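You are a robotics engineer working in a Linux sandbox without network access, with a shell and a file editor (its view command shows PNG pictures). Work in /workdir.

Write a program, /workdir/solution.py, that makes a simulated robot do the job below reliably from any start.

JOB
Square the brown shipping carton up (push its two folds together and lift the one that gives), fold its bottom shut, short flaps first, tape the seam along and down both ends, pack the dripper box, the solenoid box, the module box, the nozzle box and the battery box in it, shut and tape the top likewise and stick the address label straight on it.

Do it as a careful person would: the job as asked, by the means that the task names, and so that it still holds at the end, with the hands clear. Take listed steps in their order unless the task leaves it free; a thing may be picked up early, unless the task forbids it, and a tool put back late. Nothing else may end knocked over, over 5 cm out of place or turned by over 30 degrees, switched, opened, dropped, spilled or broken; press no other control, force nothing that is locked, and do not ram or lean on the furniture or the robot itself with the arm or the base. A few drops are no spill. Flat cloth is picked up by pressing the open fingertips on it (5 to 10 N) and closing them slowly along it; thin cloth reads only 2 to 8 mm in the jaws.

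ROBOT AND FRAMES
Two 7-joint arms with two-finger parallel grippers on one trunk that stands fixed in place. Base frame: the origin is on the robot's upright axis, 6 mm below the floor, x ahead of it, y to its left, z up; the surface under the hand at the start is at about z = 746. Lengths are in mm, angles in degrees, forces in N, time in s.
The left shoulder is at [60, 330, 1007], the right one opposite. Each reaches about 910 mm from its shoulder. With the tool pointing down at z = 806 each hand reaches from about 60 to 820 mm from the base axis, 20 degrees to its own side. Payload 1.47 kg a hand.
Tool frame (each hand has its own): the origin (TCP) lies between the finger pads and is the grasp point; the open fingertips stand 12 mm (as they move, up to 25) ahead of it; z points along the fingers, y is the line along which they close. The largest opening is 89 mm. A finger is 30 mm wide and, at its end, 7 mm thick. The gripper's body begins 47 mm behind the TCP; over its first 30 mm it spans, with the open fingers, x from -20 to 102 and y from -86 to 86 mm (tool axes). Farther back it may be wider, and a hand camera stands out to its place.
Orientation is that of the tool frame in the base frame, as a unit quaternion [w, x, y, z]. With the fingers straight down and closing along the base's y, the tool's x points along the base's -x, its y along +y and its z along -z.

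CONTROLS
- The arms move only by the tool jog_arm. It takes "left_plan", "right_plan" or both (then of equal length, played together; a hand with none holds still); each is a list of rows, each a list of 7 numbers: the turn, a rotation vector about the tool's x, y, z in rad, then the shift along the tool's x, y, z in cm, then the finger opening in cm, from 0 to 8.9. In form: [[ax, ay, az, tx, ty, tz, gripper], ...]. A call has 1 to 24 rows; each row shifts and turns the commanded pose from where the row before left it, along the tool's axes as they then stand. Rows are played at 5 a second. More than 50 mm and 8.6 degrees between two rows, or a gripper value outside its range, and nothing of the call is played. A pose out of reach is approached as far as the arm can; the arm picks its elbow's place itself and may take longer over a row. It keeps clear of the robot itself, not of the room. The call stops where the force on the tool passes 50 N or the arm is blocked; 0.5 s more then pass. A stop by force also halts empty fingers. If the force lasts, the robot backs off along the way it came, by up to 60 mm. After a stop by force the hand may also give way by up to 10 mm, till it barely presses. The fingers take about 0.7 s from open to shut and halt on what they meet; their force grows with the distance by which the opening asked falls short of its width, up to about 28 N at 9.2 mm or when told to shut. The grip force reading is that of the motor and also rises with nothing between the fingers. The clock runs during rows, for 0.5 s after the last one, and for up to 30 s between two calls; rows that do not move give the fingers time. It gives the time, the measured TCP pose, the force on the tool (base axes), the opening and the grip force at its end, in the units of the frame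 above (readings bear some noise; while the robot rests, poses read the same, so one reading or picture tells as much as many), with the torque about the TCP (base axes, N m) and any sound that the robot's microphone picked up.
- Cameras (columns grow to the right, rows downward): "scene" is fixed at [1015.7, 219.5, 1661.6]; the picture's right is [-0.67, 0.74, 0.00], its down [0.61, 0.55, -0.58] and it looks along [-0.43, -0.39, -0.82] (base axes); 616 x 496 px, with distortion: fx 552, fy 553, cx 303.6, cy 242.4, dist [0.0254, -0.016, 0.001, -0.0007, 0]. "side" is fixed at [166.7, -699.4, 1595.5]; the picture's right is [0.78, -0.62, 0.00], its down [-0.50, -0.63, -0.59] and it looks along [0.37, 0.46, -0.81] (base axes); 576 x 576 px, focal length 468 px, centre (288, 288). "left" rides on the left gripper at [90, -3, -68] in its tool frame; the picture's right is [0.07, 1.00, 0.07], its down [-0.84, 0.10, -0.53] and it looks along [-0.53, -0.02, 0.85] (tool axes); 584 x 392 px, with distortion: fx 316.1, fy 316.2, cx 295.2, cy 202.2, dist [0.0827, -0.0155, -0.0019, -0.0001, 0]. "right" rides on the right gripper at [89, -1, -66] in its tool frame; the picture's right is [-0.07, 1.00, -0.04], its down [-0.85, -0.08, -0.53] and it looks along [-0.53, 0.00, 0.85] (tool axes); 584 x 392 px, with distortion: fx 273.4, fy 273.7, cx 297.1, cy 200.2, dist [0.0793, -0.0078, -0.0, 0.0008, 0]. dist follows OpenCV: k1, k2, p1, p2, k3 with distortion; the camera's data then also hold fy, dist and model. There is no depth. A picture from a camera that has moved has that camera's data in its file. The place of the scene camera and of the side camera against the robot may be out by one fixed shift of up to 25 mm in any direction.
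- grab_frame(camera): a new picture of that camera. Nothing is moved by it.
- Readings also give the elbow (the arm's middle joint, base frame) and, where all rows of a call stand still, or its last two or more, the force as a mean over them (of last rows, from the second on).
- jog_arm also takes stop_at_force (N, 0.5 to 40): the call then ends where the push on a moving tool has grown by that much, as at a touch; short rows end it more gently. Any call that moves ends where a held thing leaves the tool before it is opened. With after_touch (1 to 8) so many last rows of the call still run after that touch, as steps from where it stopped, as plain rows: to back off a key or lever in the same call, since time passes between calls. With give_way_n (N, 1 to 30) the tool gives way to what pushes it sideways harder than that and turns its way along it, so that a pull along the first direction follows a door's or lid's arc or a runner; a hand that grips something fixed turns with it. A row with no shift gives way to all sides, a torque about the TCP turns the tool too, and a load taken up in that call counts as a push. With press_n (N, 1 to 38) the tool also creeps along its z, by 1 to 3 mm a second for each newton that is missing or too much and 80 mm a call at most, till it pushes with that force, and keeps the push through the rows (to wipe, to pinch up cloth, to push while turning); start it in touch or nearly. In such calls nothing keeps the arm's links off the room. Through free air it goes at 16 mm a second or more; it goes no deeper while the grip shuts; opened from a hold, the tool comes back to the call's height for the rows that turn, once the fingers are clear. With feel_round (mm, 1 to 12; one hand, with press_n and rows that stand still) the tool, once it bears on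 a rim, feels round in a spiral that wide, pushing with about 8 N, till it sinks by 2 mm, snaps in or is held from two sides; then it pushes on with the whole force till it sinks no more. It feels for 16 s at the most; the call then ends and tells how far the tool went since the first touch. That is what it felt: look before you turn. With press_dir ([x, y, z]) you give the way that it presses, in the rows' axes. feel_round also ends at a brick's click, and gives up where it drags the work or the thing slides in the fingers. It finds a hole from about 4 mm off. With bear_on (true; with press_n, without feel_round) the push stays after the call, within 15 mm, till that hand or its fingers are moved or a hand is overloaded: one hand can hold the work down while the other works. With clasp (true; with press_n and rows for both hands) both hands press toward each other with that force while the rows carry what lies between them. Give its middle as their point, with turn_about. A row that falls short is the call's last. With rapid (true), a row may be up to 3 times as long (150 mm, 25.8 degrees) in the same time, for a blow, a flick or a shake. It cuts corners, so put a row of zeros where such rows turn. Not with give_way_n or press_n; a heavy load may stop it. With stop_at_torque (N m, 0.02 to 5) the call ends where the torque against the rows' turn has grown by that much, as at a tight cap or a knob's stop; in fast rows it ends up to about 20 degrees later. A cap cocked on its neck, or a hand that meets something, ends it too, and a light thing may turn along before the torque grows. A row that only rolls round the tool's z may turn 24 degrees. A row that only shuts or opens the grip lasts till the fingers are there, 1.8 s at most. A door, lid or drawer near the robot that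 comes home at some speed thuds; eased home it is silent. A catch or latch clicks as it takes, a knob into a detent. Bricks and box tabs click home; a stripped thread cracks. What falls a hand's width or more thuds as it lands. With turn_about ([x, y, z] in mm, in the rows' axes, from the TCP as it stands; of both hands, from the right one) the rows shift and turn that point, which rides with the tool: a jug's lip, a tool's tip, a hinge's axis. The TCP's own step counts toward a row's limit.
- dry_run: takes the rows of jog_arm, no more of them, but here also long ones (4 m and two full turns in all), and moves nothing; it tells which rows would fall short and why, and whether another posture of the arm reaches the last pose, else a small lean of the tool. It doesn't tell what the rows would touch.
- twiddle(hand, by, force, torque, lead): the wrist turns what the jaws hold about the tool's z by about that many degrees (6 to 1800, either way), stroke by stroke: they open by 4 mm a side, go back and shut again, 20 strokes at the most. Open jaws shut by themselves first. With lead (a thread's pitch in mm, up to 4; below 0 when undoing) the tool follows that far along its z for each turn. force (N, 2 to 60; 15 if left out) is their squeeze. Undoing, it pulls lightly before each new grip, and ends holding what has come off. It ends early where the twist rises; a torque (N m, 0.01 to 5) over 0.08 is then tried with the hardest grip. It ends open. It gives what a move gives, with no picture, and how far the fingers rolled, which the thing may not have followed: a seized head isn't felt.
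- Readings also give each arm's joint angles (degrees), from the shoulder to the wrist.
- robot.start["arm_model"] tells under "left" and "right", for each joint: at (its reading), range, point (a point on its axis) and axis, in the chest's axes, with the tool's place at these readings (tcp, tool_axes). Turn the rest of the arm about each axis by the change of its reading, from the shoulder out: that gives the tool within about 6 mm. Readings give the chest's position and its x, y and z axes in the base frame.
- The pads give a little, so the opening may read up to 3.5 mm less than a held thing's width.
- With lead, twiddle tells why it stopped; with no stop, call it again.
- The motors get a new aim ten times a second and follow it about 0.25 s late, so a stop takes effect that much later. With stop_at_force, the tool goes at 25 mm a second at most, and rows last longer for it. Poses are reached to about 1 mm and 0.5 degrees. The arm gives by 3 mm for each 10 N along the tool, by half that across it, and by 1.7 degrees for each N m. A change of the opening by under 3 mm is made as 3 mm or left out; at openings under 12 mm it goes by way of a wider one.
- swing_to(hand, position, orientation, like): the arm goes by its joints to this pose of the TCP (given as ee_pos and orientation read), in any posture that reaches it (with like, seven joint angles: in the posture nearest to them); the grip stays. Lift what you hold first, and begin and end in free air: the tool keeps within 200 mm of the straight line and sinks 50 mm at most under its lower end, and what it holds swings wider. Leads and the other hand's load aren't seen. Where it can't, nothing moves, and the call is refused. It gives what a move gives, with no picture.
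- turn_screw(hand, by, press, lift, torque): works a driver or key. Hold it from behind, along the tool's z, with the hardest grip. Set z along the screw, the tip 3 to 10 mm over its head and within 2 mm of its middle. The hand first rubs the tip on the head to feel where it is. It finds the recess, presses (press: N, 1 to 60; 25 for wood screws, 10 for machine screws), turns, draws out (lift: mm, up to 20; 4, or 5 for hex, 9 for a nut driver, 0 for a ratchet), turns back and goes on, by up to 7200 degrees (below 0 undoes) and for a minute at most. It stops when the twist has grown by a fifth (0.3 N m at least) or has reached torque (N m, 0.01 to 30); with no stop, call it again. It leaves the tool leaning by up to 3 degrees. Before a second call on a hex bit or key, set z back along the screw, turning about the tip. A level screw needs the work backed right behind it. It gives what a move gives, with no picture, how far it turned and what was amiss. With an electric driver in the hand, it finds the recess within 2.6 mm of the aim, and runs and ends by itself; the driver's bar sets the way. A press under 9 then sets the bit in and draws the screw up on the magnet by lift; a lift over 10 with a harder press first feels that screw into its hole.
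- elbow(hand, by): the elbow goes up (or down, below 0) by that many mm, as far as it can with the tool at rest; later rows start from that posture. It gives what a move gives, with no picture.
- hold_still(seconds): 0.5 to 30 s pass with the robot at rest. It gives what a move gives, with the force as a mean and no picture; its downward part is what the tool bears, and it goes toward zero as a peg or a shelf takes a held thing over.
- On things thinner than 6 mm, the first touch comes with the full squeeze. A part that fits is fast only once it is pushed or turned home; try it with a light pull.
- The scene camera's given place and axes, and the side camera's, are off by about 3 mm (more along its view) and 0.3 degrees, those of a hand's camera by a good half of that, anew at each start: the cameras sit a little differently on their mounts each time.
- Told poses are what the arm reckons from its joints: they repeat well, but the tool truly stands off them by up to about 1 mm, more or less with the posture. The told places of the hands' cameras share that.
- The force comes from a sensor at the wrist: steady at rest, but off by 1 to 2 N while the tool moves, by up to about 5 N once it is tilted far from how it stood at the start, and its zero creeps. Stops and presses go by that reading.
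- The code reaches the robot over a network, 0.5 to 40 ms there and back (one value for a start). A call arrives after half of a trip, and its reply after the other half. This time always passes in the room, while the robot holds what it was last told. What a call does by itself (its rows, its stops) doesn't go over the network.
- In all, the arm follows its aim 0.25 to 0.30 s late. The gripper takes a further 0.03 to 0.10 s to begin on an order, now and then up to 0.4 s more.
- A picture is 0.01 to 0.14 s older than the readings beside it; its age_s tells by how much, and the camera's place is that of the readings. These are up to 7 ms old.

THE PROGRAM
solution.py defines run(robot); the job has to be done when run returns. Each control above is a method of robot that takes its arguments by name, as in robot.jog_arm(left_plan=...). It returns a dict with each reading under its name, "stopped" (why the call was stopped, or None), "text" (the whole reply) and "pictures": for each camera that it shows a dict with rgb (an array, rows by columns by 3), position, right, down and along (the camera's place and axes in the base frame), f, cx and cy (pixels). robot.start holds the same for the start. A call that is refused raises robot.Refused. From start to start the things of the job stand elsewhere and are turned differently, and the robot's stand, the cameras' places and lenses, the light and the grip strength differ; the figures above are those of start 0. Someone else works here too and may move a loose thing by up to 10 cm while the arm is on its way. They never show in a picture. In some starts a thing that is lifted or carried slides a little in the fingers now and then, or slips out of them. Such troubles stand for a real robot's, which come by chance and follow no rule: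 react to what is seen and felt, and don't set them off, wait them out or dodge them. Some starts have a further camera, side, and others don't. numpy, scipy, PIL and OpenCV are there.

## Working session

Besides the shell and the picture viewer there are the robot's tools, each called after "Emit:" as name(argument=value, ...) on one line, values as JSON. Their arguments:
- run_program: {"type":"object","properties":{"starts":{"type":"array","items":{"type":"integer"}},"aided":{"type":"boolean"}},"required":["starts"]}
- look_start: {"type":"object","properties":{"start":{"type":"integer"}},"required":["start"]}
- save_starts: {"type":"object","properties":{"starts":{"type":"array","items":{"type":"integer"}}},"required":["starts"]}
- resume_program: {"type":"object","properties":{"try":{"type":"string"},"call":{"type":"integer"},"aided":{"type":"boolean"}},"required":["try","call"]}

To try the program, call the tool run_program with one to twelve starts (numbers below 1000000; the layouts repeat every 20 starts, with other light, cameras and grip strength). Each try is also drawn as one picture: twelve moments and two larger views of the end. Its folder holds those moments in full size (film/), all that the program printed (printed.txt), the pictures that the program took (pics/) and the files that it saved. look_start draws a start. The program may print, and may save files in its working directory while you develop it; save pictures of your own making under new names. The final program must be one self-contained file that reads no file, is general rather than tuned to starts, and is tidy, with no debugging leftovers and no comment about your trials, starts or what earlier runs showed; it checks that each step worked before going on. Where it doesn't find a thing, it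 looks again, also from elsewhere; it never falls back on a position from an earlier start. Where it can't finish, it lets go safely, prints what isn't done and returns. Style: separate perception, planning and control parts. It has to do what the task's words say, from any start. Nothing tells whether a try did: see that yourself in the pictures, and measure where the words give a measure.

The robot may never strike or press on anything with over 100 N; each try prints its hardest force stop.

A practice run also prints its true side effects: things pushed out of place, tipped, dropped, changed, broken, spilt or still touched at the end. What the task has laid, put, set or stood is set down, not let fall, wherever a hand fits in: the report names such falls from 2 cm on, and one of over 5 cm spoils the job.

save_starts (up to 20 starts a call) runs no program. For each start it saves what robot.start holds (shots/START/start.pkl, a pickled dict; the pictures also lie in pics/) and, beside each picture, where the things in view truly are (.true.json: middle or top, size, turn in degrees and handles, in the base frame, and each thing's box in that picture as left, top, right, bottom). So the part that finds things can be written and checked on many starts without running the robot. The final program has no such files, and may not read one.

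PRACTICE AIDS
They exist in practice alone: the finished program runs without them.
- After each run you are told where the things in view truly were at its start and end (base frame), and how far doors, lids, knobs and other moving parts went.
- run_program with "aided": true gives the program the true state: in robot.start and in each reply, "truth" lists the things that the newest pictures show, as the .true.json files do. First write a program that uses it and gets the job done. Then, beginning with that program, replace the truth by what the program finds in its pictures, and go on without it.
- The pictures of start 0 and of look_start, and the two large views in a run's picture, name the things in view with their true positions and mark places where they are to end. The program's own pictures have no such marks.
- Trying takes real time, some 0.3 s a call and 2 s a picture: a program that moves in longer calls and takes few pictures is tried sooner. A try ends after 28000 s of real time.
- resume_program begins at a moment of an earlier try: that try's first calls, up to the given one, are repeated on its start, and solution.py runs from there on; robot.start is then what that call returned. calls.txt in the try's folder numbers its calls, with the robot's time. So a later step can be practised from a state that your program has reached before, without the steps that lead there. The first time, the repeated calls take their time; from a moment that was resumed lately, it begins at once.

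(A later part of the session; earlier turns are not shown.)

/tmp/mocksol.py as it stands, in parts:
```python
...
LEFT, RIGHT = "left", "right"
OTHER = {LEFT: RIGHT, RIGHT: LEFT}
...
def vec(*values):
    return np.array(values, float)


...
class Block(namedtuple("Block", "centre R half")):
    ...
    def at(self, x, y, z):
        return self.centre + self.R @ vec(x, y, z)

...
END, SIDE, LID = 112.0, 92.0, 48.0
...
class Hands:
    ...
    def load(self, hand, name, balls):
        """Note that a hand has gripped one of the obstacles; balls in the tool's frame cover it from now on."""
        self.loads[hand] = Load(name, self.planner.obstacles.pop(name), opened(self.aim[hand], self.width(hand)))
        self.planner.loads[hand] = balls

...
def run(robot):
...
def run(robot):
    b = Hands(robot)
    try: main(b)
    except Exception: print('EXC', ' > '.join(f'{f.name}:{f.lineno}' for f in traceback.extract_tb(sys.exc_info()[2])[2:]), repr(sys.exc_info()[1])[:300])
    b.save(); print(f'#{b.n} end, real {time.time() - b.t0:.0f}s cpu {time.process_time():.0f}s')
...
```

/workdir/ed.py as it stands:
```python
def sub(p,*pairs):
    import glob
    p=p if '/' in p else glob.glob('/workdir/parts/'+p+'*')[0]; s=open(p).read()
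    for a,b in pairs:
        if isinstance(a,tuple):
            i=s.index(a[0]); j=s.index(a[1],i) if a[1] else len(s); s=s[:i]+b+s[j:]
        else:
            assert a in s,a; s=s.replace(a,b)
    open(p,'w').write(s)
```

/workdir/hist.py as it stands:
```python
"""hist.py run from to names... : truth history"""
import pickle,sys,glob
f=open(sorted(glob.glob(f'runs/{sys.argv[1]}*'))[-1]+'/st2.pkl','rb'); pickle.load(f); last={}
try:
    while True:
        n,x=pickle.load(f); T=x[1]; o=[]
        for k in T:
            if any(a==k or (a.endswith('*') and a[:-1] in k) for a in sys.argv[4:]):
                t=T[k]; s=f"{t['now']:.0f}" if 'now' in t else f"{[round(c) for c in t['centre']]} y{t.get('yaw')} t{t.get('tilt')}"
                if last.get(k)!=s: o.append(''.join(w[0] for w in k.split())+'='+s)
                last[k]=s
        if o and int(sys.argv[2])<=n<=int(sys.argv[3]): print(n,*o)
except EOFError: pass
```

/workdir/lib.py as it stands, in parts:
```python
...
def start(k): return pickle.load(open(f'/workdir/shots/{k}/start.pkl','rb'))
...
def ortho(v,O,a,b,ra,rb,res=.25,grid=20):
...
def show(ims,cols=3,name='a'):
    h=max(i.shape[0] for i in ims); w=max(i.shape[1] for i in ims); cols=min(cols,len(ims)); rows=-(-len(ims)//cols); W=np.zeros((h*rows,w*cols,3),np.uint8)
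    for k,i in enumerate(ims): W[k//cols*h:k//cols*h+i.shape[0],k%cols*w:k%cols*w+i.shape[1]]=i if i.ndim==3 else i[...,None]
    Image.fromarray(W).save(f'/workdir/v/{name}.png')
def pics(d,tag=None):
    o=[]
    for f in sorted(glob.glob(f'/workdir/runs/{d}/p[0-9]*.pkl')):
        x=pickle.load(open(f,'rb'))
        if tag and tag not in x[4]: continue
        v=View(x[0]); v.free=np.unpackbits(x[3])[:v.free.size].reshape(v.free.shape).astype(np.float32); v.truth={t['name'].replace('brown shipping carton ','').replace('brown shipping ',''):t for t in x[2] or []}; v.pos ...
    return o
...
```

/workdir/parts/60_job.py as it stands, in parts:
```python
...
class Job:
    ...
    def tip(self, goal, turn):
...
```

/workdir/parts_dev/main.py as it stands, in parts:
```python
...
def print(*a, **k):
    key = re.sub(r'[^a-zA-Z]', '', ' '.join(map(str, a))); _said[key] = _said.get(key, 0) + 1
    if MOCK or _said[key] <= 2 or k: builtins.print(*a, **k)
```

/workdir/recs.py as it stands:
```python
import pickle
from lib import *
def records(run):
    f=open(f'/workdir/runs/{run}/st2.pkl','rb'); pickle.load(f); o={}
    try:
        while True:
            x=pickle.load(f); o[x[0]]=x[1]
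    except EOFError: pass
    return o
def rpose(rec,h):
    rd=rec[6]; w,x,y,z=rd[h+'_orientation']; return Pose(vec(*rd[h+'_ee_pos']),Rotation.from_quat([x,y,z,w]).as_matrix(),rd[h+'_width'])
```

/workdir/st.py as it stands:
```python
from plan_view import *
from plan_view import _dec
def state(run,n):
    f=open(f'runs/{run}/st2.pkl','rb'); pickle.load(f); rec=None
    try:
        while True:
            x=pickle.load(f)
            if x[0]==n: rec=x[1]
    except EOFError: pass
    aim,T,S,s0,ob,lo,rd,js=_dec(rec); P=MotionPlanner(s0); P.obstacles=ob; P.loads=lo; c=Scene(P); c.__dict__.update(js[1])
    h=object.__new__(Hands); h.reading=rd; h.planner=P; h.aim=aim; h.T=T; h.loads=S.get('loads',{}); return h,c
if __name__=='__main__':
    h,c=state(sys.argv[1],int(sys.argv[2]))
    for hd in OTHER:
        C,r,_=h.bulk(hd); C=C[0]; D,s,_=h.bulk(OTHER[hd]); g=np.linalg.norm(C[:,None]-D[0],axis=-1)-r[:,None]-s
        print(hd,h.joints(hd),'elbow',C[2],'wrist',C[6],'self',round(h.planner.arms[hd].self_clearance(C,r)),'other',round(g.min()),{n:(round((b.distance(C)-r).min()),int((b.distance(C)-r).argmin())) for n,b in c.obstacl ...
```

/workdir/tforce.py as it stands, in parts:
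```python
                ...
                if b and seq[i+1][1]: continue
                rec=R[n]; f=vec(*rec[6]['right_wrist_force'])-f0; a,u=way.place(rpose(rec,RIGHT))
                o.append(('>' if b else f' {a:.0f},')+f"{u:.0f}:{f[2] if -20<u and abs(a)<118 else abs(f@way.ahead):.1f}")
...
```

Emit:
run_program(starts=[82,60,67,72], aided=true)

```text
start 82: the program ran to its end; ended at 886 s after 527 calls; force stops 0; side effects: none; picture: runs/079_start82/film.png
truly, at the start (base frame, mm): brown shipping carton middle [443.0, -189.0, 732.0], turned -88.0 degrees; dripper box middle [364.0, 100.0, 750.0], turned -92.0 degrees; brown shipping carton inside top [403.0, -190.0, 824.0], turned -88.0 degrees; solenoid box middle [390.0, 282.0, 752.0], turned 84.0 degrees; module box middle [434.0, 75.0, 747.0], turned 68.0 degrees; nozzle box middle [558.0, 97.0, 745.0], turned -40.0 degrees; battery box middle [467.0, 176.0, 741.0], turned 158.0 degrees; address label middle [687.0, 145.0, 806.0], turned -102.0 degrees; brown shipping carton left wall middle [442.0, -169.0, 739.0], turned to 2.0 degrees (shut 90.0, open 0.0); brown shipping carton left bottom flap middle [354.0, -172.0, 739.0], turned to 0.0 degrees (shut 90.0, open 0.0); brown shipping carton front bottom flap middle [351.0, -193.0, 732.0], turned to 0.0 degrees (shut 90.0, open 0.0); brown shipping carton left top flap middle [529.0, -165.0, 739.0], turned to 0.0 degrees (shut 90.0, open 0.0); brown shipping carton front top flap middle [534.0, -185.0, 732.0], turned to 0.0 degrees (shut 90.0, open 0.0); brown shipping carton back wall middle [450.0, -369.0, 742.0], turned to 178.0 degrees (shut 90.0, open 0.0); brown shipping carton back bottom flap middle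 [359.0, -372.0, 742.0], turned to 0.0 degrees (shut 90.0, open 0.0); brown shipping carton back top flap middle [541.0, -365.0, 742.0], turned to 0.0 degrees (shut 90.0, open 0.0)
truly, at the end (base frame, mm): brown shipping carton middle [574.0, -190.0, 778.0], turned -83.0 degrees; dripper box middle [529.0, -132.0, 757.0], turned 98.0 degrees; brown shipping carton inside top [483.0, -201.0, 738.0], turned -83.0 degrees; module box middle [534.0, -256.0, 754.0], turned 98.0 degrees; nozzle box middle [449.0, -223.0, 752.0], turned -84.0 degrees; battery box middle [444.0, -213.0, 777.0], turned 97.0 degrees; address label middle [438.0, -204.0, 826.0], turned -173.0 degrees; brown shipping carton back top flap middle [437.0, -203.0, 823.0], turned to 90.2 degrees (shut 90.0, open 0.0); brown shipping carton left top flap middle [474.0, -134.0, 820.0], turned to 89.9 degrees (shut 90.0, open 0.0); brown shipping carton front top flap middle [529.0, -196.0, 823.0], turned to 90.2 degrees (shut 90.0, open 0.0); brown shipping carton right top flap middle [492.0, -265.0, 820.0], turned to 89.9 degrees (shut 90.0, open 0.0); brown shipping carton left wall middle [470.0, -88.0, 778.0], turned to 91.0 degrees (shut 90.0, open 0.0); brown shipping carton back wall middle [392.0, -208.0, 778.0], turned to 89.0 degrees (shut 90.0, open 0.0); brown shipping carton left bottom flap middle [474.0, -134.0, 736.0], turned to 89.7 degrees (shut 90.0, open 0.0); brown shipping carton back bottom flap middle [437.0, -203.0, 732.0], turned to 90.0 degrees (shut 90.0, open 0.0); brown shipping carton right wall middle [496.0, -310.0, 778.0], turned to 91.0 degrees (shut 90.0, open 0.0)
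truly, parts that move: brown shipping carton left wall turns from 90 (shut) to 0 (open) degrees: 2 at the start, 2 to 135 on the way, 91 at the end; brown shipping carton left bottom flap turns from 90 (shut) to 0 (open) degrees: 0 at the start, 0 to 115 on the way, 89.7 at the end; brown shipping carton front bottom flap turns from 90 (shut) to 0 (open) degrees: 0 at the start, 0 to 90.3 on the way, 90 at the end; brown shipping carton left top flap turns from 90 (shut) to 0 (open) degrees: 0 at the start, 0 to 99.1 on the way, 89.9 at the end; brown shipping carton front top flap turns from 90 (shut) to 0 (open) degrees: 0 at the start, -2 to 90.3 on the way, 90.2 at the end; brown shipping carton back wall turns from 90 (shut) to 0 (open) degrees: 178 at the start, 45 to 178 on the way, 89 at the end; brown shipping carton back bottom flap turns from 90 (shut) to 0 (open) degrees: 0 at the start, -1.2 to 90.3 on the way, 90 at the end; brown shipping carton back top flap turns from 90 (shut) to 0 (open) degrees: 0 at the start, -0.2 to 90.3 on the way, 90.2 at the end
#17 surv; #34 squa; #51 stan; #92 fold; #152 {'heard': 'snap'}
#171 tape; #203 turn; #218 {'stopped': 'stopped in row 4 (left hand): the held thing left the tool; the commanded pose is now the measured one'}
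  #218 slid [ 45.7   2.8 110.3]
trying again: the dripper has slipped out of the fingers
#241 drip; #270 sole; #297 modu; #323 nozz; #346 batt; #389 fold; #457 {'heard': 'rip, snap, rip'}
#458 {'heard': 'snap'}
#475 tape; #486 REFUSED swing_to it found no way there; nothing moved
#525 stic; #527 end, real 1154s cpu 45s

start 60: the program ran to its end; ended at 837 s after 504 calls; force stops 0; side effects: none; picture: runs/079_start60/film.png
truly, at the start (base frame, mm): brown shipping carton middle [554.0, -223.0, 748.0], turned -100.0 degrees; dripper box middle [459.0, -5.0, 765.0], turned 74.0 degrees; brown shipping carton inside top [515.0, -216.0, 840.0], turned -100.0 degrees; solenoid box middle [717.0, 179.0, 767.0], turned -53.0 degrees; module box middle [593.0, 73.0, 762.0], turned 146.0 degrees; nozzle box middle [610.0, -58.0, 760.0], turned 171.0 degrees; battery box middle [484.0, 100.0, 757.0], turned 109.0 degrees; address label middle [750.0, -39.0, 821.0], turned -84.0 degrees; brown shipping carton back wall middle [523.0, -400.0, 758.0], turned to 178.0 degrees (shut 90.0, open 0.0); brown shipping carton back bottom flap middle [433.0, -384.0, 758.0], turned to 0.0 degrees (shut 90.0, open 0.0); brown shipping carton right wall middle [520.0, -420.0, 751.0], turned to 2.0 degrees (shut 90.0, open 0.0); brown shipping carton right bottom flap middle [434.0, -405.0, 751.0], turned to -0.0 degrees (shut 90.0, open 0.0); brown shipping carton back top flap middle [613.0, -415.0, 758.0], turned to 0.0 degrees (shut 90.0, open 0.0); brown shipping carton right top flap middle [606.0, -435.0, 751.0], turned to -0.0 degrees (shut 90.0, open 0.0); brown shipping carton left wall middle [557.0, -203.0, 755.0], turned to 2.0 degrees (shut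 90.0, open 0.0); brown shipping carton front bottom flap middle [464.0, -207.0, 748.0], turned to 0.0 degrees (shut 90.0, open 0.0)
truly, at the end (base frame, mm): brown shipping carton middle [559.0, -222.0, 794.0], turned -85.0 degrees; dripper box middle [508.0, -163.0, 772.0], turned -88.0 degrees; brown shipping carton inside top [468.0, -231.0, 754.0], turned -85.0 degrees; solenoid box middle [524.0, -253.0, 774.0], turned -84.0 degrees; module box middle [426.0, -293.0, 769.0], turned 93.0 degrees; nozzle box middle [424.0, -218.0, 767.0], turned 95.0 degrees; battery box middle [424.0, -225.0, 790.0], turned -85.0 degrees; address label middle [422.0, -233.0, 841.0], turned -175.0 degrees; brown shipping carton back top flap middle [422.0, -232.0, 839.0], turned to 90.2 degrees (shut 90.0, open 0.0); brown shipping carton left top flap middle [461.0, -163.0, 836.0], turned to 89.9 degrees (shut 90.0, open 0.0); brown shipping carton front top flap middle [514.0, -226.0, 839.0], turned to 90.2 degrees (shut 90.0, open 0.0); brown shipping carton right top flap middle [475.0, -295.0, 836.0], turned to 89.9 degrees (shut 90.0, open 0.0); brown shipping carton left wall middle [457.0, -118.0, 794.0], turned to 90.9 degrees (shut 90.0, open 0.0); brown shipping carton back wall middle [376.0, -237.0, 794.0], turned to 89.1 degrees (shut 90.0, open 0.0); brown shipping carton left bottom flap middle [461.0, -163.0, 752.0], turned to 89.7 degrees (shut 90.0, open 0.0); brown shipping carton back bottom flap middle [422.0, -232.0, 748.0], turned to 90.0 degrees (shut 90.0, open 0.0)
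truly, parts that move: brown shipping carton back wall turns from 90 (shut) to 0 (open) degrees: 178 at the start, 45 to 178 on the way, 89.1 at the end; brown shipping carton back bottom flap turns from 90 (shut) to 0 (open) degrees: 0 at the start, -1.2 to 90.3 on the way, 90 at the end; brown shipping carton right wall turns from 90 (shut) to 0 (open) degrees: 2 at the start, 2 to 135 on the way, 90.9 at the end; brown shipping carton right bottom flap turns from 90 (shut) to 0 (open) degrees: -0 at the start, -0 to 117 on the way, 89.7 at the end; brown shipping carton back top flap turns from 90 (shut) to 0 (open) degrees: 0 at the start, -0.5 to 90.3 on the way, 90.2 at the end; brown shipping carton right top flap turns from 90 (shut) to 0 (open) degrees: -0 at the start, -0.2 to 99.4 on the way, 89.9 at the end; brown shipping carton left wall turns from 90 (shut) to 0 (open) degrees: 2 at the start, 2 to 135 on the way, 90.9 at the end; brown shipping carton front bottom flap turns from 90 (shut) to 0 (open) degrees: 0 at the start, 0 to 90.3 on the way, 90 at the end
#12 surv; #29 squa; #44 stan; #82 fold; #145 {'heard': 'snap'}
#165 tape; #196 turn; #218 drip; #249 sole; #277 modu; #303 nozz; #331 batt; #375 fold; #404 {'heard': 'snap, rip'}
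#438 {'heard': 'rip, snap, rip'}
#439 {'heard': 'snap'}
#456 tape; #502 stic; #504 end, real 1105s cpu 44s

start 67: the program ran to its end; ended at 889 s after 531 calls; force stops 0; side effects: none; picture: runs/079_start67/film.png
truly, at the start (base frame, mm): brown shipping carton middle [466.0, -143.0, 745.0], turned -72.0 degrees; dripper box middle [451.0, 141.0, 764.0], turned 158.0 degrees; brown shipping carton inside top [428.0, -155.0, 837.0], turned -72.0 degrees; solenoid box middle [470.0, 227.0, 766.0], turned -23.0 degrees; module box middle [502.0, 29.0, 761.0], turned 80.0 degrees; nozzle box middle [688.0, -47.0, 759.0], turned -139.0 degrees; battery box middle [618.0, 331.0, 755.0], turned -124.0 degrees; address label middle [601.0, 105.0, 818.0], turned -109.0 degrees; brown shipping carton back wall middle [520.0, -315.0, 755.0], turned to 178.0 degrees (shut 90.0, open 0.0); brown shipping carton back bottom flap middle [433.0, -342.0, 755.0], turned to 0.0 degrees (shut 90.0, open 0.0); brown shipping carton back top flap middle [607.0, -287.0, 755.0], turned to 0.0 degrees (shut 90.0, open 0.0); brown shipping carton left wall middle [460.0, -124.0, 752.0], turned to 2.0 degrees (shut 90.0, open 0.0); brown shipping carton front bottom flap middle [379.0, -171.0, 745.0], turned to 0.0 degrees (shut 90.0, open 0.0); brown shipping carton left bottom flap middle [376.0, -150.0, 752.0], turned to 0.0 degrees (shut 90.0, open 0.0); brown shipping carton front top flap middle [553.0, -116.0, 745.0], turned to 0.0 degrees (shut 90.0, open 0.0); brown shipping carton left top flap middle [543.0, -98.0, 752.0], turned to 0.0 degrees (shut 90.0, open 0.0)
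truly, at the end (base frame, mm): brown shipping carton middle [544.0, -199.0, 791.0], turned -89.0 degrees; dripper box middle [497.0, -140.0, 771.0], turned -89.0 degrees; brown shipping carton inside top [453.0, -200.0, 751.0], turned -89.0 degrees; solenoid box middle [510.0, -264.0, 773.0], turned -89.0 degrees; module box middle [431.0, -232.0, 768.0], turned -95.0 degrees; nozzle box middle [416.0, -157.0, 766.0], turned -87.0 degrees; battery box middle [413.0, -159.0, 792.0], turned 91.0 degrees; address label middle [408.0, -205.0, 838.0], turned -179.0 degrees; brown shipping carton back top flap middle [406.0, -198.0, 836.0], turned to 90.2 degrees (shut 90.0, open 0.0); brown shipping carton left top flap middle [451.0, -132.0, 833.0], turned to 89.9 degrees (shut 90.0, open 0.0); brown shipping carton front top flap middle [499.0, -200.0, 836.0], turned to 90.2 degrees (shut 90.0, open 0.0); brown shipping carton right top flap middle [454.0, -265.0, 833.0], turned to 89.9 degrees (shut 90.0, open 0.0); brown shipping carton left wall middle [451.0, -87.0, 791.0], turned to 91.0 degrees (shut 90.0, open 0.0); brown shipping carton back wall middle [361.0, -198.0, 791.0], turned to 89.0 degrees (shut 90.0, open 0.0); brown shipping carton left bottom flap middle [451.0, -132.0, 749.0], turned to 89.7 degrees (shut 90.0, open 0.0); brown shipping carton back bottom flap middle [406.0, -198.0, 745.0], turned to 90.0 degrees (shut 90.0, open 0.0)
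truly, parts that move: brown shipping carton back wall turns from 90 (shut) to 0 (open) degrees: 178 at the start, 45 to 178 on the way, 89 at the end; brown shipping carton back bottom flap turns from 90 (shut) to 0 (open) degrees: 0 at the start, -1.3 to 90.3 on the way, 90 at the end; brown shipping carton back top flap turns from 90 (shut) to 0 (open) degrees: 0 at the start, 0 to 90.3 on the way, 90.2 at the end; brown shipping carton left wall turns from 90 (shut) to 0 (open) degrees: 2 at the start, 2 to 135 on the way, 91 at the end; brown shipping carton front bottom flap turns from 90 (shut) to 0 (open) degrees: 0 at the start, 0 to 90.3 on the way, 90 at the end; brown shipping carton left bottom flap turns from 90 (shut) to 0 (open) degrees: 0 at the start, 0 to 114.5 on the way, 89.7 at the end; brown shipping carton front top flap turns from 90 (shut) to 0 (open) degrees: 0 at the start, -1 to 90.3 on the way, 90.2 at the end; brown shipping carton left top flap turns from 90 (shut) to 0 (open) degrees: 0 at the start, 0 to 98 on the way, 89.9 at the end
#16 surv; #54 squa; #70 stan; #111 fold; #171 {'heard': 'snap'}
#189 tape; #218 turn; #249 drip; #282 sole; #304 modu;   chose way to take th 6 
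  chose room for the n 6 
#332 nozz; #354 batt; #395 fold; #421 {'heard': 'snap, rip'}
#458 {'heard': 'rip, snap, rip'}
#459 {'heard': 'snap'}
#475 tape; #529 stic; #531 end, real 1146s cpu 44s

start 72: the program ran to its end; ended at 529 s after 283 calls; force stops 0; side effects: none; picture: runs/079_start72/film.png
truly, at the start (base frame, mm): brown shipping carton middle [445.0, -199.0, 737.0], turned -81.0 degrees; dripper box middle [500.0, 181.0, 755.0], turned 100.0 degrees; brown shipping carton inside top [405.0, -205.0, 828.0], turned -81.0 degrees; solenoid box middle [315.0, 210.0, 757.0], turned -20.0 degrees; module box middle [606.0, 209.0, 752.0], turned 7.0 degrees; nozzle box middle [377.0, -42.0, 750.0], turned 116.0 degrees; battery box middle [399.0, 105.0, 746.0], turned -27.0 degrees; address label middle [610.0, 92.0, 810.0], turned -88.0 degrees; brown shipping carton left wall middle [442.0, -179.0, 744.0], turned to 2.0 degrees (shut 90.0, open 0.0); brown shipping carton back wall middle [472.0, -377.0, 747.0], turned to 178.0 degrees (shut 90.0, open 0.0); brown shipping carton left top flap middle [528.0, -166.0, 744.0], turned to 0.0 degrees (shut 90.0, open 0.0); brown shipping carton front top flap middle [535.0, -185.0, 737.0], turned to 0.0 degrees (shut 90.0, open 0.0); brown shipping carton left bottom flap middle [355.0, -192.0, 744.0], turned to 0.0 degrees (shut 90.0, open 0.0); brown shipping carton back top flap middle [562.0, -363.0, 747.0], turned to 0.0 degrees (shut 90.0, open 0.0); brown shipping carton right wall middle [475.0, -397.0, 740.0], turned to 2.0 degrees (shut 90.0, open 0.0); brown shipping carton front bottom flap middle [354.0, -213.0, 737.0], turned to 0.0 degrees (shut 90.0, open 0.0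)
truly, at the end (base frame, mm): dripper box middle [500.0, 181.0, 755.0], turned 100.0 degrees; brown shipping carton inside top [383.0, -260.0, 828.0], turned -86.0 degrees; solenoid box middle [315.0, 210.0, 757.0], turned -20.0 degrees; module box middle [606.0, 209.0, 752.0], turned 7.0 degrees; nozzle box middle [377.0, -42.0, 750.0], turned 116.0 degrees; battery box middle [399.0, 105.0, 746.0], turned -27.0 degrees; address label middle [610.0, 92.0, 810.0], turned -88.0 degrees; brown shipping carton back wall middle [422.0, -255.0, 920.0], turned to 89.4 degrees (shut 90.0, open 0.0); brown shipping carton right wall middle [429.0, -368.0, 829.0], turned to 90.6 degrees (shut 90.0, open 0.0); brown shipping carton back top flap middle [513.0, -250.0, 919.0], turned to 1.2 degrees (shut 90.0, open 0.0); brown shipping carton back bottom flap middle [377.0, -258.0, 875.0], turned to 90.1 degrees (shut 90.0, open 0.0); brown shipping carton right bottom flap middle [384.0, -325.0, 828.0], turned to 89.9 degrees (shut 90.0, open 0.0); brown shipping carton right top flap middle [516.0, -362.0, 828.0], turned to 1.5 degrees (shut 90.0, open 0.0); brown shipping carton front bottom flap middle [377.0, -260.0, 782.0], turned to 90.1 degrees (shut 90.0, open 0.0); brown shipping carton left bottom flap middle [376.0, -193.0, 829.0], turned to 89.9 degrees (shut 90.0, open 0.0); red tape gun middle [492.0, -604.0, 764.0], turned -34.0 degrees
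truly, parts that move: brown shipping carton left wall turns from 90 (shut) to 0 (open) degrees: 2 at the start, 2 to 135 on the way, 90.6 at the end; brown shipping carton back wall turns from 90 (shut) to 0 (open) degrees: 178 at the start, 45 to 178 on the way, 89.4 at the end; brown shipping carton left top flap turns from 90 (shut) to 0 (open) degrees: 0 at the start, 0 to 3.5 on the way, 1.5 at the end; brown shipping carton front top flap turns from 90 (shut) to 0 (open) degrees: 0 at the start, 0 to 1.6 on the way, 0.6 at the end; brown shipping carton left bottom flap turns from 90 (shut) to 0 (open) degrees: 0 at the start, -0.1 to 115.1 on the way, 89.9 at the end; brown shipping carton back top flap turns from 90 (shut) to 0 (open) degrees: 0 at the start, -0.2 to 2.7 on the way, 1.2 at the end; brown shipping carton right wall turns from 90 (shut) to 0 (open) degrees: 2 at the start, 2 to 135 on the way, 90.6 at the end; brown shipping carton front bottom flap turns from 90 (shut) to 0 (open) degrees: 0 at the start, 0 to 90.3 on the way, 90.1 at the end
#22 surv; #42 squa; #60 stan; #100 fold; #165 {'heard': 'snap'}
#186 tape; #204 {'stopped': 'stopped in row 17 (right hand): the held thing left the tool; the commanded pose is now the measured one'}
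  fit open [0, 0] None None
  fit open [0, 0] None None
trying again: the carton is not to be seen as it should be now (open)
  fit mouth away [0.73] [ -2.9 -23.4] [-1.7 -0.1]
#236 {'stopped': 'stopped in row 12 (right hand): the held thing left the tool; the commanded pose is now the measured one'}
trying again: the carton is not to be seen as it should be now (open)
  fit mouth away [0.73] [ -4.8 -17.9] [-2.1 -0. ]
#265 {'stopped': 'stopped in row 14 (left hand): the held thing left the tool; the commanded pose is now the measured one'}
EXC turn_over:2206 > tip_from:2193 > insist:2069 > action:2187 > look_in:2201 > carton:2004 Failed('the carton is not to be seen as it should be now (open)') #281
#283 end, real 641s cpu 72s
```

```bash
cd /workdir; cat tapes.py; grep -n "^END\|^LID\|STANDING =" -B2 -A3 parts/10_geometry.py | head -20
```

```text
from st import *
import sys
o=[]
for d in sorted(x.split('/')[-1] for g in sys.argv[1:] for x in glob.glob('runs/'+g)):
    P=pics(d,'tape_holds'); groups=[]
    for v in P:
        if 'carton' in v.tag: groups.append([v])
        else: groups[-1].append(v)
    for g in groups:
        n=int(g[-1].file.split('/p')[-1][:4]); h,c=state(d,n); C=c.carton; u,nn=C.R[:,0],C.R[:,1]
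        top=ortho(g[0],C.at(0,0,LID),u,-nn,(-118,118),(-55,55),.7,0); parts={-1:top[:,:1]*0,1:top[:,:1]*0}
        for v in g[1:]:
            s=-1 if 'left' in v.file else 1
            parts[s]=ortho(v,C.at(s*END,0,LID),-Z*s,-nn,(-70,6) if s<0 else (-6,70),(-55,55),.7,0)
        im=np.hstack([parts[-1],top[:,:3]*0,top,top[:,:3]*0,parts[1],top[:,:8]*0]).astype(float); im=(255*(im/im.max())**.8).astype(np.uint8); im[-3:]=0
        cv2.putText(im,f'{d} #{n}',(120,14),0,.5,(255,255,255)); o.append(im)
show(o,3)
189-
190-# The carton's frame lies in the middle of its four walls: x along the seam, from left to right, z up.
191:END, SIDE, LID = 112.0, 92.0, 48.0
192-FLAP, SHORT_HINGE, LONG_HINGE = 90.0, 42.0, 46.0
193-LYING, STANDING, UPRIGHT = 93.0, 137.0, 49.0
194-FLAT_HALF, TAPE = vec(201, 137, 6), 24.0
```

```bash
cd /workdir && cat > tabs.py <<'EOF'
from st import *
import sys
o=[]
for d in sorted(x.split('/')[-1] for g in sys.argv[1:] for x in glob.glob('runs/'+g)):
    for v in pics(d,'tape_holds'):
        if 'carton' in v.tag: continue
        n=int(v.file.split('/p')[-1][:4]); h,c=state(d,n); C=c.carton; nn=C.R[:,1]; s=-1 if 'left' in v.file else 1
        im=ortho(v,C.at(s*END,0,LID),nn,-Z,(-50,50),(-12,104),.5,0).astype(float); im=(255*(im/im.max())**.8).astype(np.uint8); im[-3:]=0; im[:,-3:]=0
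        for k in range(0,100,10): cv2.line(im,(0,24+2*k),(8+8*(k%50==0),24+2*k),(255,255,255))
        cv2.putText(im,f'{d[:3]} {d[9:]} #{n} {"LR"[s>0]}',(20,12),0,.45,(255,255,255)); o.append(im)
show(o,8)
EOF
python3 tabs.py 079_start60 079_start67 079_start82 078_start66
```

```text
(no output)
```

View /workdir/v/a.png

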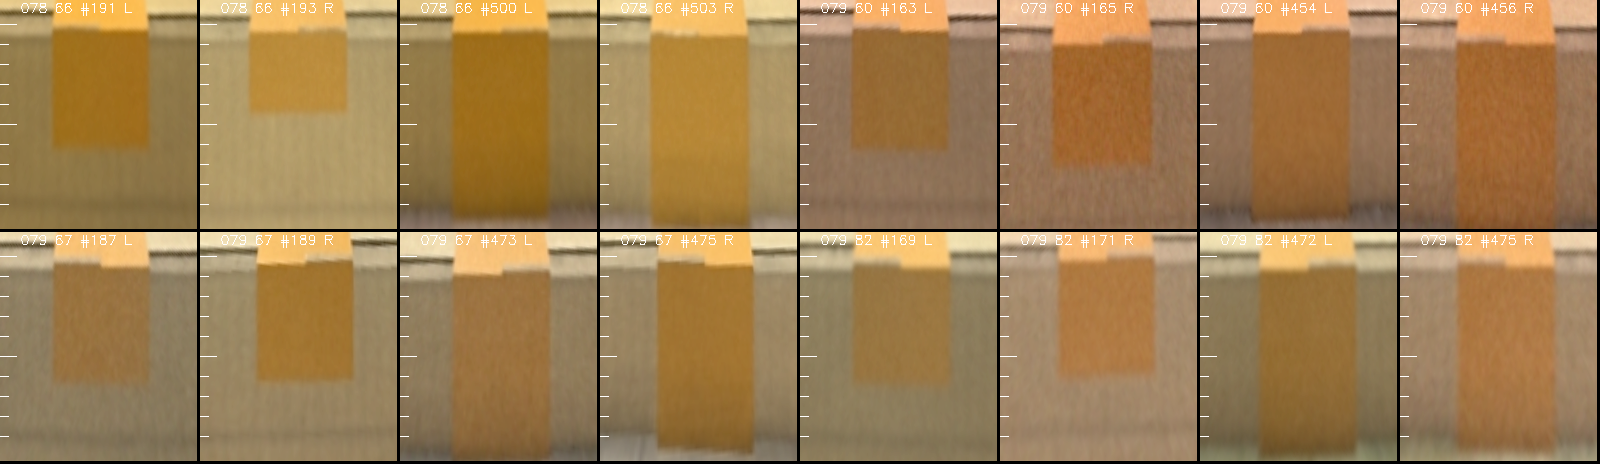

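```bash
cd /workdir && python3 - <<'EOF'
from ed import sub
sub('40',("END + 14, -51.0, 85, 42","END + 14, -45.0, 85, 42"))
EOF
sed -n 142,166p parts/40_moves.py; grep -n "def tipping" -A46 parts/45_scene.py | cut -d- -f2- | head -70; W=200 ./tr 079_72 192 208 | grep -v swing; python3 hist.py 079_start72 190 270 carton 'inside*' | tr '\n' ';'
```

```text
def tipping_stages(start, goal, level, azimuth, turn, flip):
    """Clasp the carton by its end walls, lift it, tip it about its length and set it down."""

    def clasp(hand, share, z, gap=-10):
        u = heading(start.yaw + wrap(goal.yaw - start.yaw) * min(1, 2 * share))
        up = rot(-u, azimuth + turn * share) @ Z
        centre = at_height(start.centre + (goal.centre - start.centre) * min(1, 2 * share), z)
        return tip_pose(centre + OUTWARD[hand] * u * (END + 1 + gap), frame(-OUTWARD[hand] * u - up, up * flip), 60, x=15 * flip)

    first, high, last = start.centre[2], level + 180, goal.centre[2]
    return [
        Stage(both(clasp, (0, first + 70, 50), (0, first, 22)), 10, 6),
        Stage(both(clasp, (0, first)), 6),
        Stage(both(clasp, (0, first + 10), *[(share, high) for share in np.linspace(0, 1, 16)], (1, last + 8)), 26),
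        Stage(both(clasp, (1, last - 10)), 3, 2),
        Stage(both(clasp, (1, last, 14)), 7),
        Stage(both(clasp, (1, last + 15, 25), (1, last + 70, 50)))]


def tipping_variants(start, goal, level, turn):
    """Ways to tip the carton; hands that end low stay nearly upright, to keep the knuckles off the bench."""
    ends = (30, 15) if goal.centre[2] - level < LYING - 10 else (60, 45, 30) if turn > 0 else (30, 45, 60)
    return [tipping_stages(start, goal, level, math.copysign(end, turn) - turn, turn, flip) for flip in (-1, 1) for end in ends]


116:    def tipping(self, start, goal, turn):
        return self.safest(tipping_variants(start, goal, self.level, turn))

    def taping(self, carton):
        """The margin that holding and taping leave the arms at a place of the carton, and the right arm's bulk."""
        gone = dict.fromkeys(BOX_SIZES if carton.centre[2] - self.level < LYING else ())
        planner = self.planner.supposing({RIGHT: gun_balls(gun_as_held())}, gun=None, carton=carton, **gone)
        return planner.pairing(Flaps(carton).left_path(), TapeRun(carton, gun_as_held()).path(),
                               planner.arms[RIGHT].rest, (*NEAR_CARTON, LEFT, RIGHT))

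    def work_places(self, height):
        """Free places for the erect carton, from the one that suits two arms best on."""
        things, ring = self.things("carton"), Block(np.zeros(3), np.eye(3), vec(END + 12, STANDING, 0)).points(25)

        def suits(place):
            carton = carton_at(place, self.level + 20, place[2])
            return (room_at(carton.corners(), self.bench, things[:1])[1].min() > 5
                    and room_at(carton.centre + ring @ carton.R.T, self.bench, things)[0].min() > 12)

        places = itertools.product(range(390, 631, 15), range(-360, 1, 15), range(-100, -54, 5))
        return (carton_at(place, self.level + height, place[2])
                for place in spread_out(places, BEST_PLACE, vec(45, 45, 9), suits, 24))

    def standing_place(self):
        """A margin, with a place to stand the tube at which both arms can shut and tape its bottom."""
        def margins(carton):
            yield self.tipping(self.carton, carton, 90)[0]
            yield self.taping(carton)[0]

        return first_good(((least(margins(carton)), carton) for carton in self.work_places(STANDING)), 14)

    def turning(self):
        """A margin, with where to lay the carton, where to set it upright for the rest of the job, and which way to tip it."""
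        def margins(lying, upright, turn):
            yield self.tipping(lying, upright, turn)[0]
            yield self.tipping(self.carton, lying, turn)[0]
            yield first_good(self.label_paths(upright))[0]
            yield self.taping(upright)[0]

        plans = ((carton_at(upright.centre, self.level + LYING, upright.yaw), upright, turn)
                 for upright in self.work_places(UPRIGHT) for turn in (-90, 90))
        return first_good(((least(margins(*plan)), plan) for plan in plans), 14)

    # ---- the boxes ----

    def setting(self, hand, held):
        """The margin with which a hand can set a held box into the carton, and its path."""
#192 t361 tip._approach_both | r [ 532.2 -376.4 945.4] F[ 0.6 1. -1.3] w59.7 
#193 t365 tip.play | l [448.3 -36.8 874.5] F[-1.4 2.4 2. ] w59.7 | r [ 526.1 -348.6 875.7] F[ 1.5 0.7 -1.3] w59.7 
#194 t367 tip.play | l [457.6 -59.6 873.5] F[-6.4 21.7 5.1] w61.5 | r [ 519.7 -328.5 876.3] F[ 5.6 -18. -1. ] w61.2 
#195 t372 tip.play | l [ 438.8 -118.3 836.7] F[ 1.1 17.4 2. ] w60.9 | r [ 458.1 -393.3 840.4] F[ 3.6 -16.2 -1.2] w60.9 
#196 t373 tip.play | l [ 439.5 -118.1 834.7] F[0. 4.1 2.5] w58.9 | r [ 458.3 -394.3 837.8] F[ 3.7 -4.1 0.9] w59.7 {'stopped': 'touch'}
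#197 t374 tip.move | l [ 438.3 -113. 835.1] F[0.5 2.1 1.8] w58.9 | r [ 458.5 -399.3 837.5] F[ 4. -1.5 0.8] w59.7 
#198 t375 tip.play | l [ 433.4 -103.4 830.5] F[0.7 2.2 1.7] w58.9 | r [ 459.8 -406.5 831. ] F[ 3.4 -0.8 0.8] w59.7 
#199 t376 tip.play | l [429.7 -67.8 900.9] F[1. 1.8 1.7] w58.9 | r [ 463.2 -442.5 900.6] F[ 4.2 -1.2 0.7] w59.7 
#200 t380 tip._approach_both | l [438.1 -67.1 898.8] F[-2.1 2.6 3. ] w58.9 
#201 t384 tip._approach_both | r [ 471.1 -442. 898.9] F[ 1.5 0.7 -1.8] w59.7 
#202 t388 tip.play | l [440.4 -95.5 828.3] F[-2.2 3.1 2.3] w58.9 | r [ 468.5 -414. 827.8] F[ 1.1 0.6 -1.8] w59.7 
#203 t389 tip.play | l [ 446.7 -117.9 827.3] F[-4.5 24.9 5.7] w60.9 | r [ 466. -393.4 827.8] F[ 2.4 -22.2 -1.7] w61.5 
#204 t394 tip.play | l [ 441.9 -118.1 916. ] F[-0.7 5.9 0.6] w58.9 | r [ 462.2 -395.6 920.9] F[ 2.5 -4. -0.1] w59.7 {'stopped': 'stopped in row 17 (right hand): the held thing left the tool; '}
#205 t396 tip.play | l [ 440.9 -123. 798.7] F[ 0.7 13.3 7.4] w62.3 | r [ 461.5 -391.2 800.1] F[ 6.1 -14.4 5.9] w62.1 
#206 t397 tip.play | l [ 441.5 -121.6 798.9] F[-1.6 8. 3.5] w53.9 | r [ 461.3 -394.1 800.8] F[ 3.5 -5.8 0.6] w60.9 {'stopped': 'touch'}
#207 t399 tip.move | l [ 440.2 -117.7 798.6] F[0.2 1.9 1.5] w58.3 | r [ 462.1 -397.3 800.2] F[ 2.6 -0.8 0.8] w59.7 
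#208 t400 tip.play | l [ 434.7 -105. 787.6] F[0.2 1.5 1.4] w58.3 | r [ 462.5 -404.1 787.5] F[ 2.9 -0.4 0.2] w59.7 Traceback (most recent call last):
  File "/workdir/hist.py", line 9, in <module>
    t=T[k]; s=f"{t['now']:.0f}" if 'now' in t else f"{[round(c) for c in t['centre']]} y{t.get('yaw')} t{t.get('tilt')}"
                                                                         ~^^^^^^^^^^
KeyError: 'centre'
```

```bash
cd /workdir && cat > ttip.py <<'EOF'
from st import *
from recs import *
import subprocess
for d in sorted(x.split('/')[-1] for g in sys.argv[1:] for x in glob.glob('runs/'+g)):
    R=records(d); L=subprocess.run(['./tr',d.replace('start',''),'0','999'],capture_output=True,text=True,env={**os.environ,'W':'300'}).stdout.splitlines(); seq=[]
    for l in L:
        if ' tip.play' in l: seq.append((int(l.split()[0][1:]),l))
        elif ' tip.move' in l and len(seq)>=4:
            a,b,c,e=[R[n] for n,_ in (seq[0],seq[1],seq[2],seq[-2])]; h,sc=state(d,seq[0][0]); C=sc.carton; u=C.R[:,0]
            F=lambda r,hd: vec(*r[6][hd+'_wrist_force'])-vec(*a[6][hd+'_wrist_force'])
            M=lambda r,hd: rpose(r,hd).R.T@(vec(*r[6][hd+'_torque'])-vec(*a[6][hd+'_torque']))
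            az=lambda r: (lambda z: math.degrees(math.atan2(-z@C.R[:,1],-z[2])))(rpose(r,LEFT).R[:,2]+rpose(r,RIGHT).R[:,2])
            flip=np.sign(rpose(b,LEFT).R[:,0]@u)
            print(d[:3],d[9:],seq[0][0],f'z{C.centre[2]-sc.level:.0f} az {az(b):.0f}>{az(e):.0f} flip{flip:.0f} F',*[f'{abs(F(r,hd)@u):.0f}' for r in (b,e) for hd in OTHER],'Mx',*[f'{M(b,hd)[0]:.2f}' for hd in OTHER],'w',*[f'{rpose(r,hd).g:.1f}' for r in (b,e) for hd in OTHER],(re.search(r'row \d+',seq[2][1]) or [''])[0]); seq=[]
        else: seq=[]
EOF
sed -i '1i import os' ttip.py; python3 ttip.py '057*' '061*' '062*' '066*' '076*' '078*' '079*' 2>&1 | awk '$4=="z93" && $3>110' | cut -c1-140
```

```text
057 54 176 z93 az -60>30 flip1 F 11 10 10 11 Mx -0.03 -0.01 w 61.2 60.0 60.8 60.4 
057 55 212 z93 az 60>-30 flip1 F 14 13 10 11 Mx -0.18 0.27 w 61.2 60.8 60.4 60.4 
057 56 187 z93 az 75>-16 flip-1 F 15 14 8 8 Mx 0.41 0.13 w 61.1 60.7 62.0 62.7 
057 57 198 z93 az -60>30 flip1 F 12 11 10 16 Mx -0.00 -0.15 w 60.0 60.4 60.0 60.8 
061 40 181 z93 az 60>-30 flip1 F 20 19 13 14 Mx -0.60 0.01 w 62.1 61.1 60.5 60.5 
061 41 219 z93 az 60>-30 flip1 F 20 20 16 15 Mx -0.08 0.37 w 62.1 61.1 60.8 60.8 
061 59 191 z93 az 60>-30 flip1 F 21 20 17 16 Mx -0.37 0.16 w 62.1 62.1 61.4 61.4 
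062 44 213 z93 az 60>-30 flip1 F 22 22 17 19 Mx -0.42 0.21 w 61.6 61.6 61.2 61.2 
062 47 191 z93 az 60>-30 flip1 F 22 20 14 14 Mx -0.40 -0.02 w 61.6 61.3 61.3 60.8 
062 49 184 z93 az -60>29 flip1 F 14 14 16 16 Mx -0.09 -0.26 w 61.5 60.9 62.1 61.2 
066 69 201 z93 az -60>29 flip1 F 15 14 18 16 Mx -0.15 -0.38 w 61.9 61.2 61.5 61.5 
066 70 211 z93 az -60>29 flip1 F 14 13 15 15 Mx -0.03 -0.15 w 61.2 60.4 61.6 60.8 
066 71 230 z93 az -60>29 flip1 F 14 13 16 16 Mx 0.03 -0.05 w 60.4 60.4 60.8 61.2 
066 73 192 z93 az 60>-30 flip-1 F 20 18 16 16 Mx 0.45 -0.00 w 61.2 61.5 60.8 61.2 
076 111 204 z93 az 60>-30 flip-1 F 19 19 15 15 Mx 0.42 -0.13 w 61.6 61.6 60.9 60.9 
076 61 235 z93 az 60>-30 flip1 F 22 20 15 15 Mx -0.63 -0.17 w 62.1 61.3 61.3 60.8 
076 65 192 z93 az -60>29 flip1 F 15 15 15 15 Mx 0.09 0.10 w 60.8 60.8 61.6 61.1 
076 96 199 z93 az 60>-30 flip-1 F 17 17 15 15 Mx -0.03 -0.46 w 61.2 60.8 61.2 60.4 
078 66 211 z93 az 60>-30 flip1 F 23 21 17 16 Mx -0.43 0.06 w 61.6 61.2 60.8 60.8 
078 68 248 z93 az -60>29 flip1 F 16 14 17 17 Mx 0.21 0.07 w 60.8 60.8 61.2 61.2 
078 93 313 z93 az 60>-30 flip-1 F 21 21 14 16 Mx 0.61 0.07 w 61.6 62.0 61.2 61.6 
079 60 187 z93 az 60>-30 flip1 F 20 20 14 14 Mx -0.54 -0.03 w 61.6 61.6 60.8 60.8 
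079 67 208 z93 az 60>-30 flip-1 F 22 22 17 17 Mx 0.60 0.20 w 62.1 61.2 60.9 60.9 
079 72 202 z93 az 75>-16 flip-1 F 22 23 10 15 Mx 0.52 0.19 w 60.9 61.5 62.3 62.1 row 17
079 72 234 z93 az 75>-16 flip-1 F 19 20 9 13 Mx 0.45 0.03 w 61.2 61.2 61.2 62.1 row 12
079 72 263 z93 az 75>-16 flip-1 F 20 22 8 12 Mx 0.42 0.01 w 61.2 60.3 61.2 61.5 row 14
079 82 192 z93 az 60>-30 flip1 F 21 19 15 14 Mx -0.49 -0.11 w 61.9 61.3 61.3 60.8 
```

```bash
cd /workdir; sed -i "s/(re.search(r'row/' '.join(str(vec(*r[6][hd+'_joint angles'])[[1,3,4,5]].round().astype(int).tolist()).replace(' ','') for hd in OTHER for r in (b,c)) if os.environ.get('J') else '',(re.search(r'row/" ttip.py; J=1 python3 ttip.py '057_start56' '076_start111' '076_start96' '078_start93' '079*' 2>&1 | awk '$4=="z93" && $3>110 {print $1,$2,$3,$6,$7,$21,$22,$23,$24,$25,$26}'; python3 ttip.py '06*' '07*' 2>&1 | awk '{k=$4" "($3>110?"late":"early")" "$6" "$7; n[k]++; if ($0~/row/) f[k]++} END {for (k in n) print k,n[k],f[k]}' | sort; python3 -c "
import pickle; s=pickle.load(open('shots/0/start.pkl','rb')); print([j['range'] for j in s['arm_model']['left']['joints']] if 'joints' in s['arm_model']['left'] else s['arm_model']['left'].keys())"
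```

```text
057 56 187 75>-16 flip-1 [58,106,33,70] [18,132,47,43] [65,63,42,128] [19,107,41,91]  
076 111 204 60>-30 flip-1 [65,87,20,70] [50,138,8,-30] [-68,62,9,112] [-36,134,47,29]  
076 96 199 60>-30 flip-1 [39,103,57,87] [14,141,137,30] [49,88,26,100] [13,144,85,43]  
078 93 313 60>-30 flip-1 [56,107,31,56] [51,144,20,-46] [57,67,36,122] [17,134,72,60]  
079 60 187 60>-30 flip1 [57,96,34,61] [53,136,21,-42] [64,77,-1,110] [55,143,-3,29]  
079 67 208 60>-30 flip-1 [60,95,24,66] [53,141,14,-36] [57,88,52,126] [-35,151,44,26]  
079 72 202 75>-16 flip-1 [66,89,38,67] [24,125,40,14] [70,60,41,139] [13,118,42,88] row 17
079 72 234 75>-16 flip-1 [54,90,58,79] [23,110,57,51] [61,73,33,130] [26,99,34,105] row 12
079 72 263 75>-16 flip-1 [56,88,57,80] [20,114,58,44] [59,73,30,128] [20,106,32,96] row 14
079 82 192 60>-30 flip1 [62,95,27,62] [54,138,13,-40] [-72,75,-6,108] [-68,141,-29,27]  
z137 late -30>59 flip-1 1 
z137 late -30>60 flip-1 1 
z137 late -45>44 flip-1 1 
z137 late -60>29 flip1 3 
z137 late 30>-60 flip-1 1 
z137 late 45>-44 flip-1 1 
z137 late 45>-45 flip-1 2 
z137 late 45>-45 flip1 1 
z137 late 59>-31 flip-1 1 
z137 late 60>-30 flip-1 13 
z137 late 60>-31 flip-1 1 1
z93 early -30>55 flip-1 1 
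z93 early -30>56 flip-1 3 
z93 early -30>57 flip-1 1 
z93 early -30>58 flip-1 2 
z93 early -30>59 flip-1 4 
z93 early -31>57 flip-1 1 
z93 early -45>41 flip-1 1 
z93 early -45>42 flip-1 1 
z93 early -45>43 flip-1 2 
z93 early -45>44 flip-1 8 
z93 early -46>44 flip-1 1 
z93 early -60>25 flip-1 1 
z93 early -60>26 flip-1 1 
z93 late -60>29 flip1 6 
z93 late 60>-30 flip-1 8 
z93 late 60>-30 flip1 10 
z93 late 75>-15 flip1 1 
z93 late 75>-16 flip-1 3 3
dict_keys(['at', 'range', 'point', 'axis', 'slides', 'tcp', 'tool_axes'])
```

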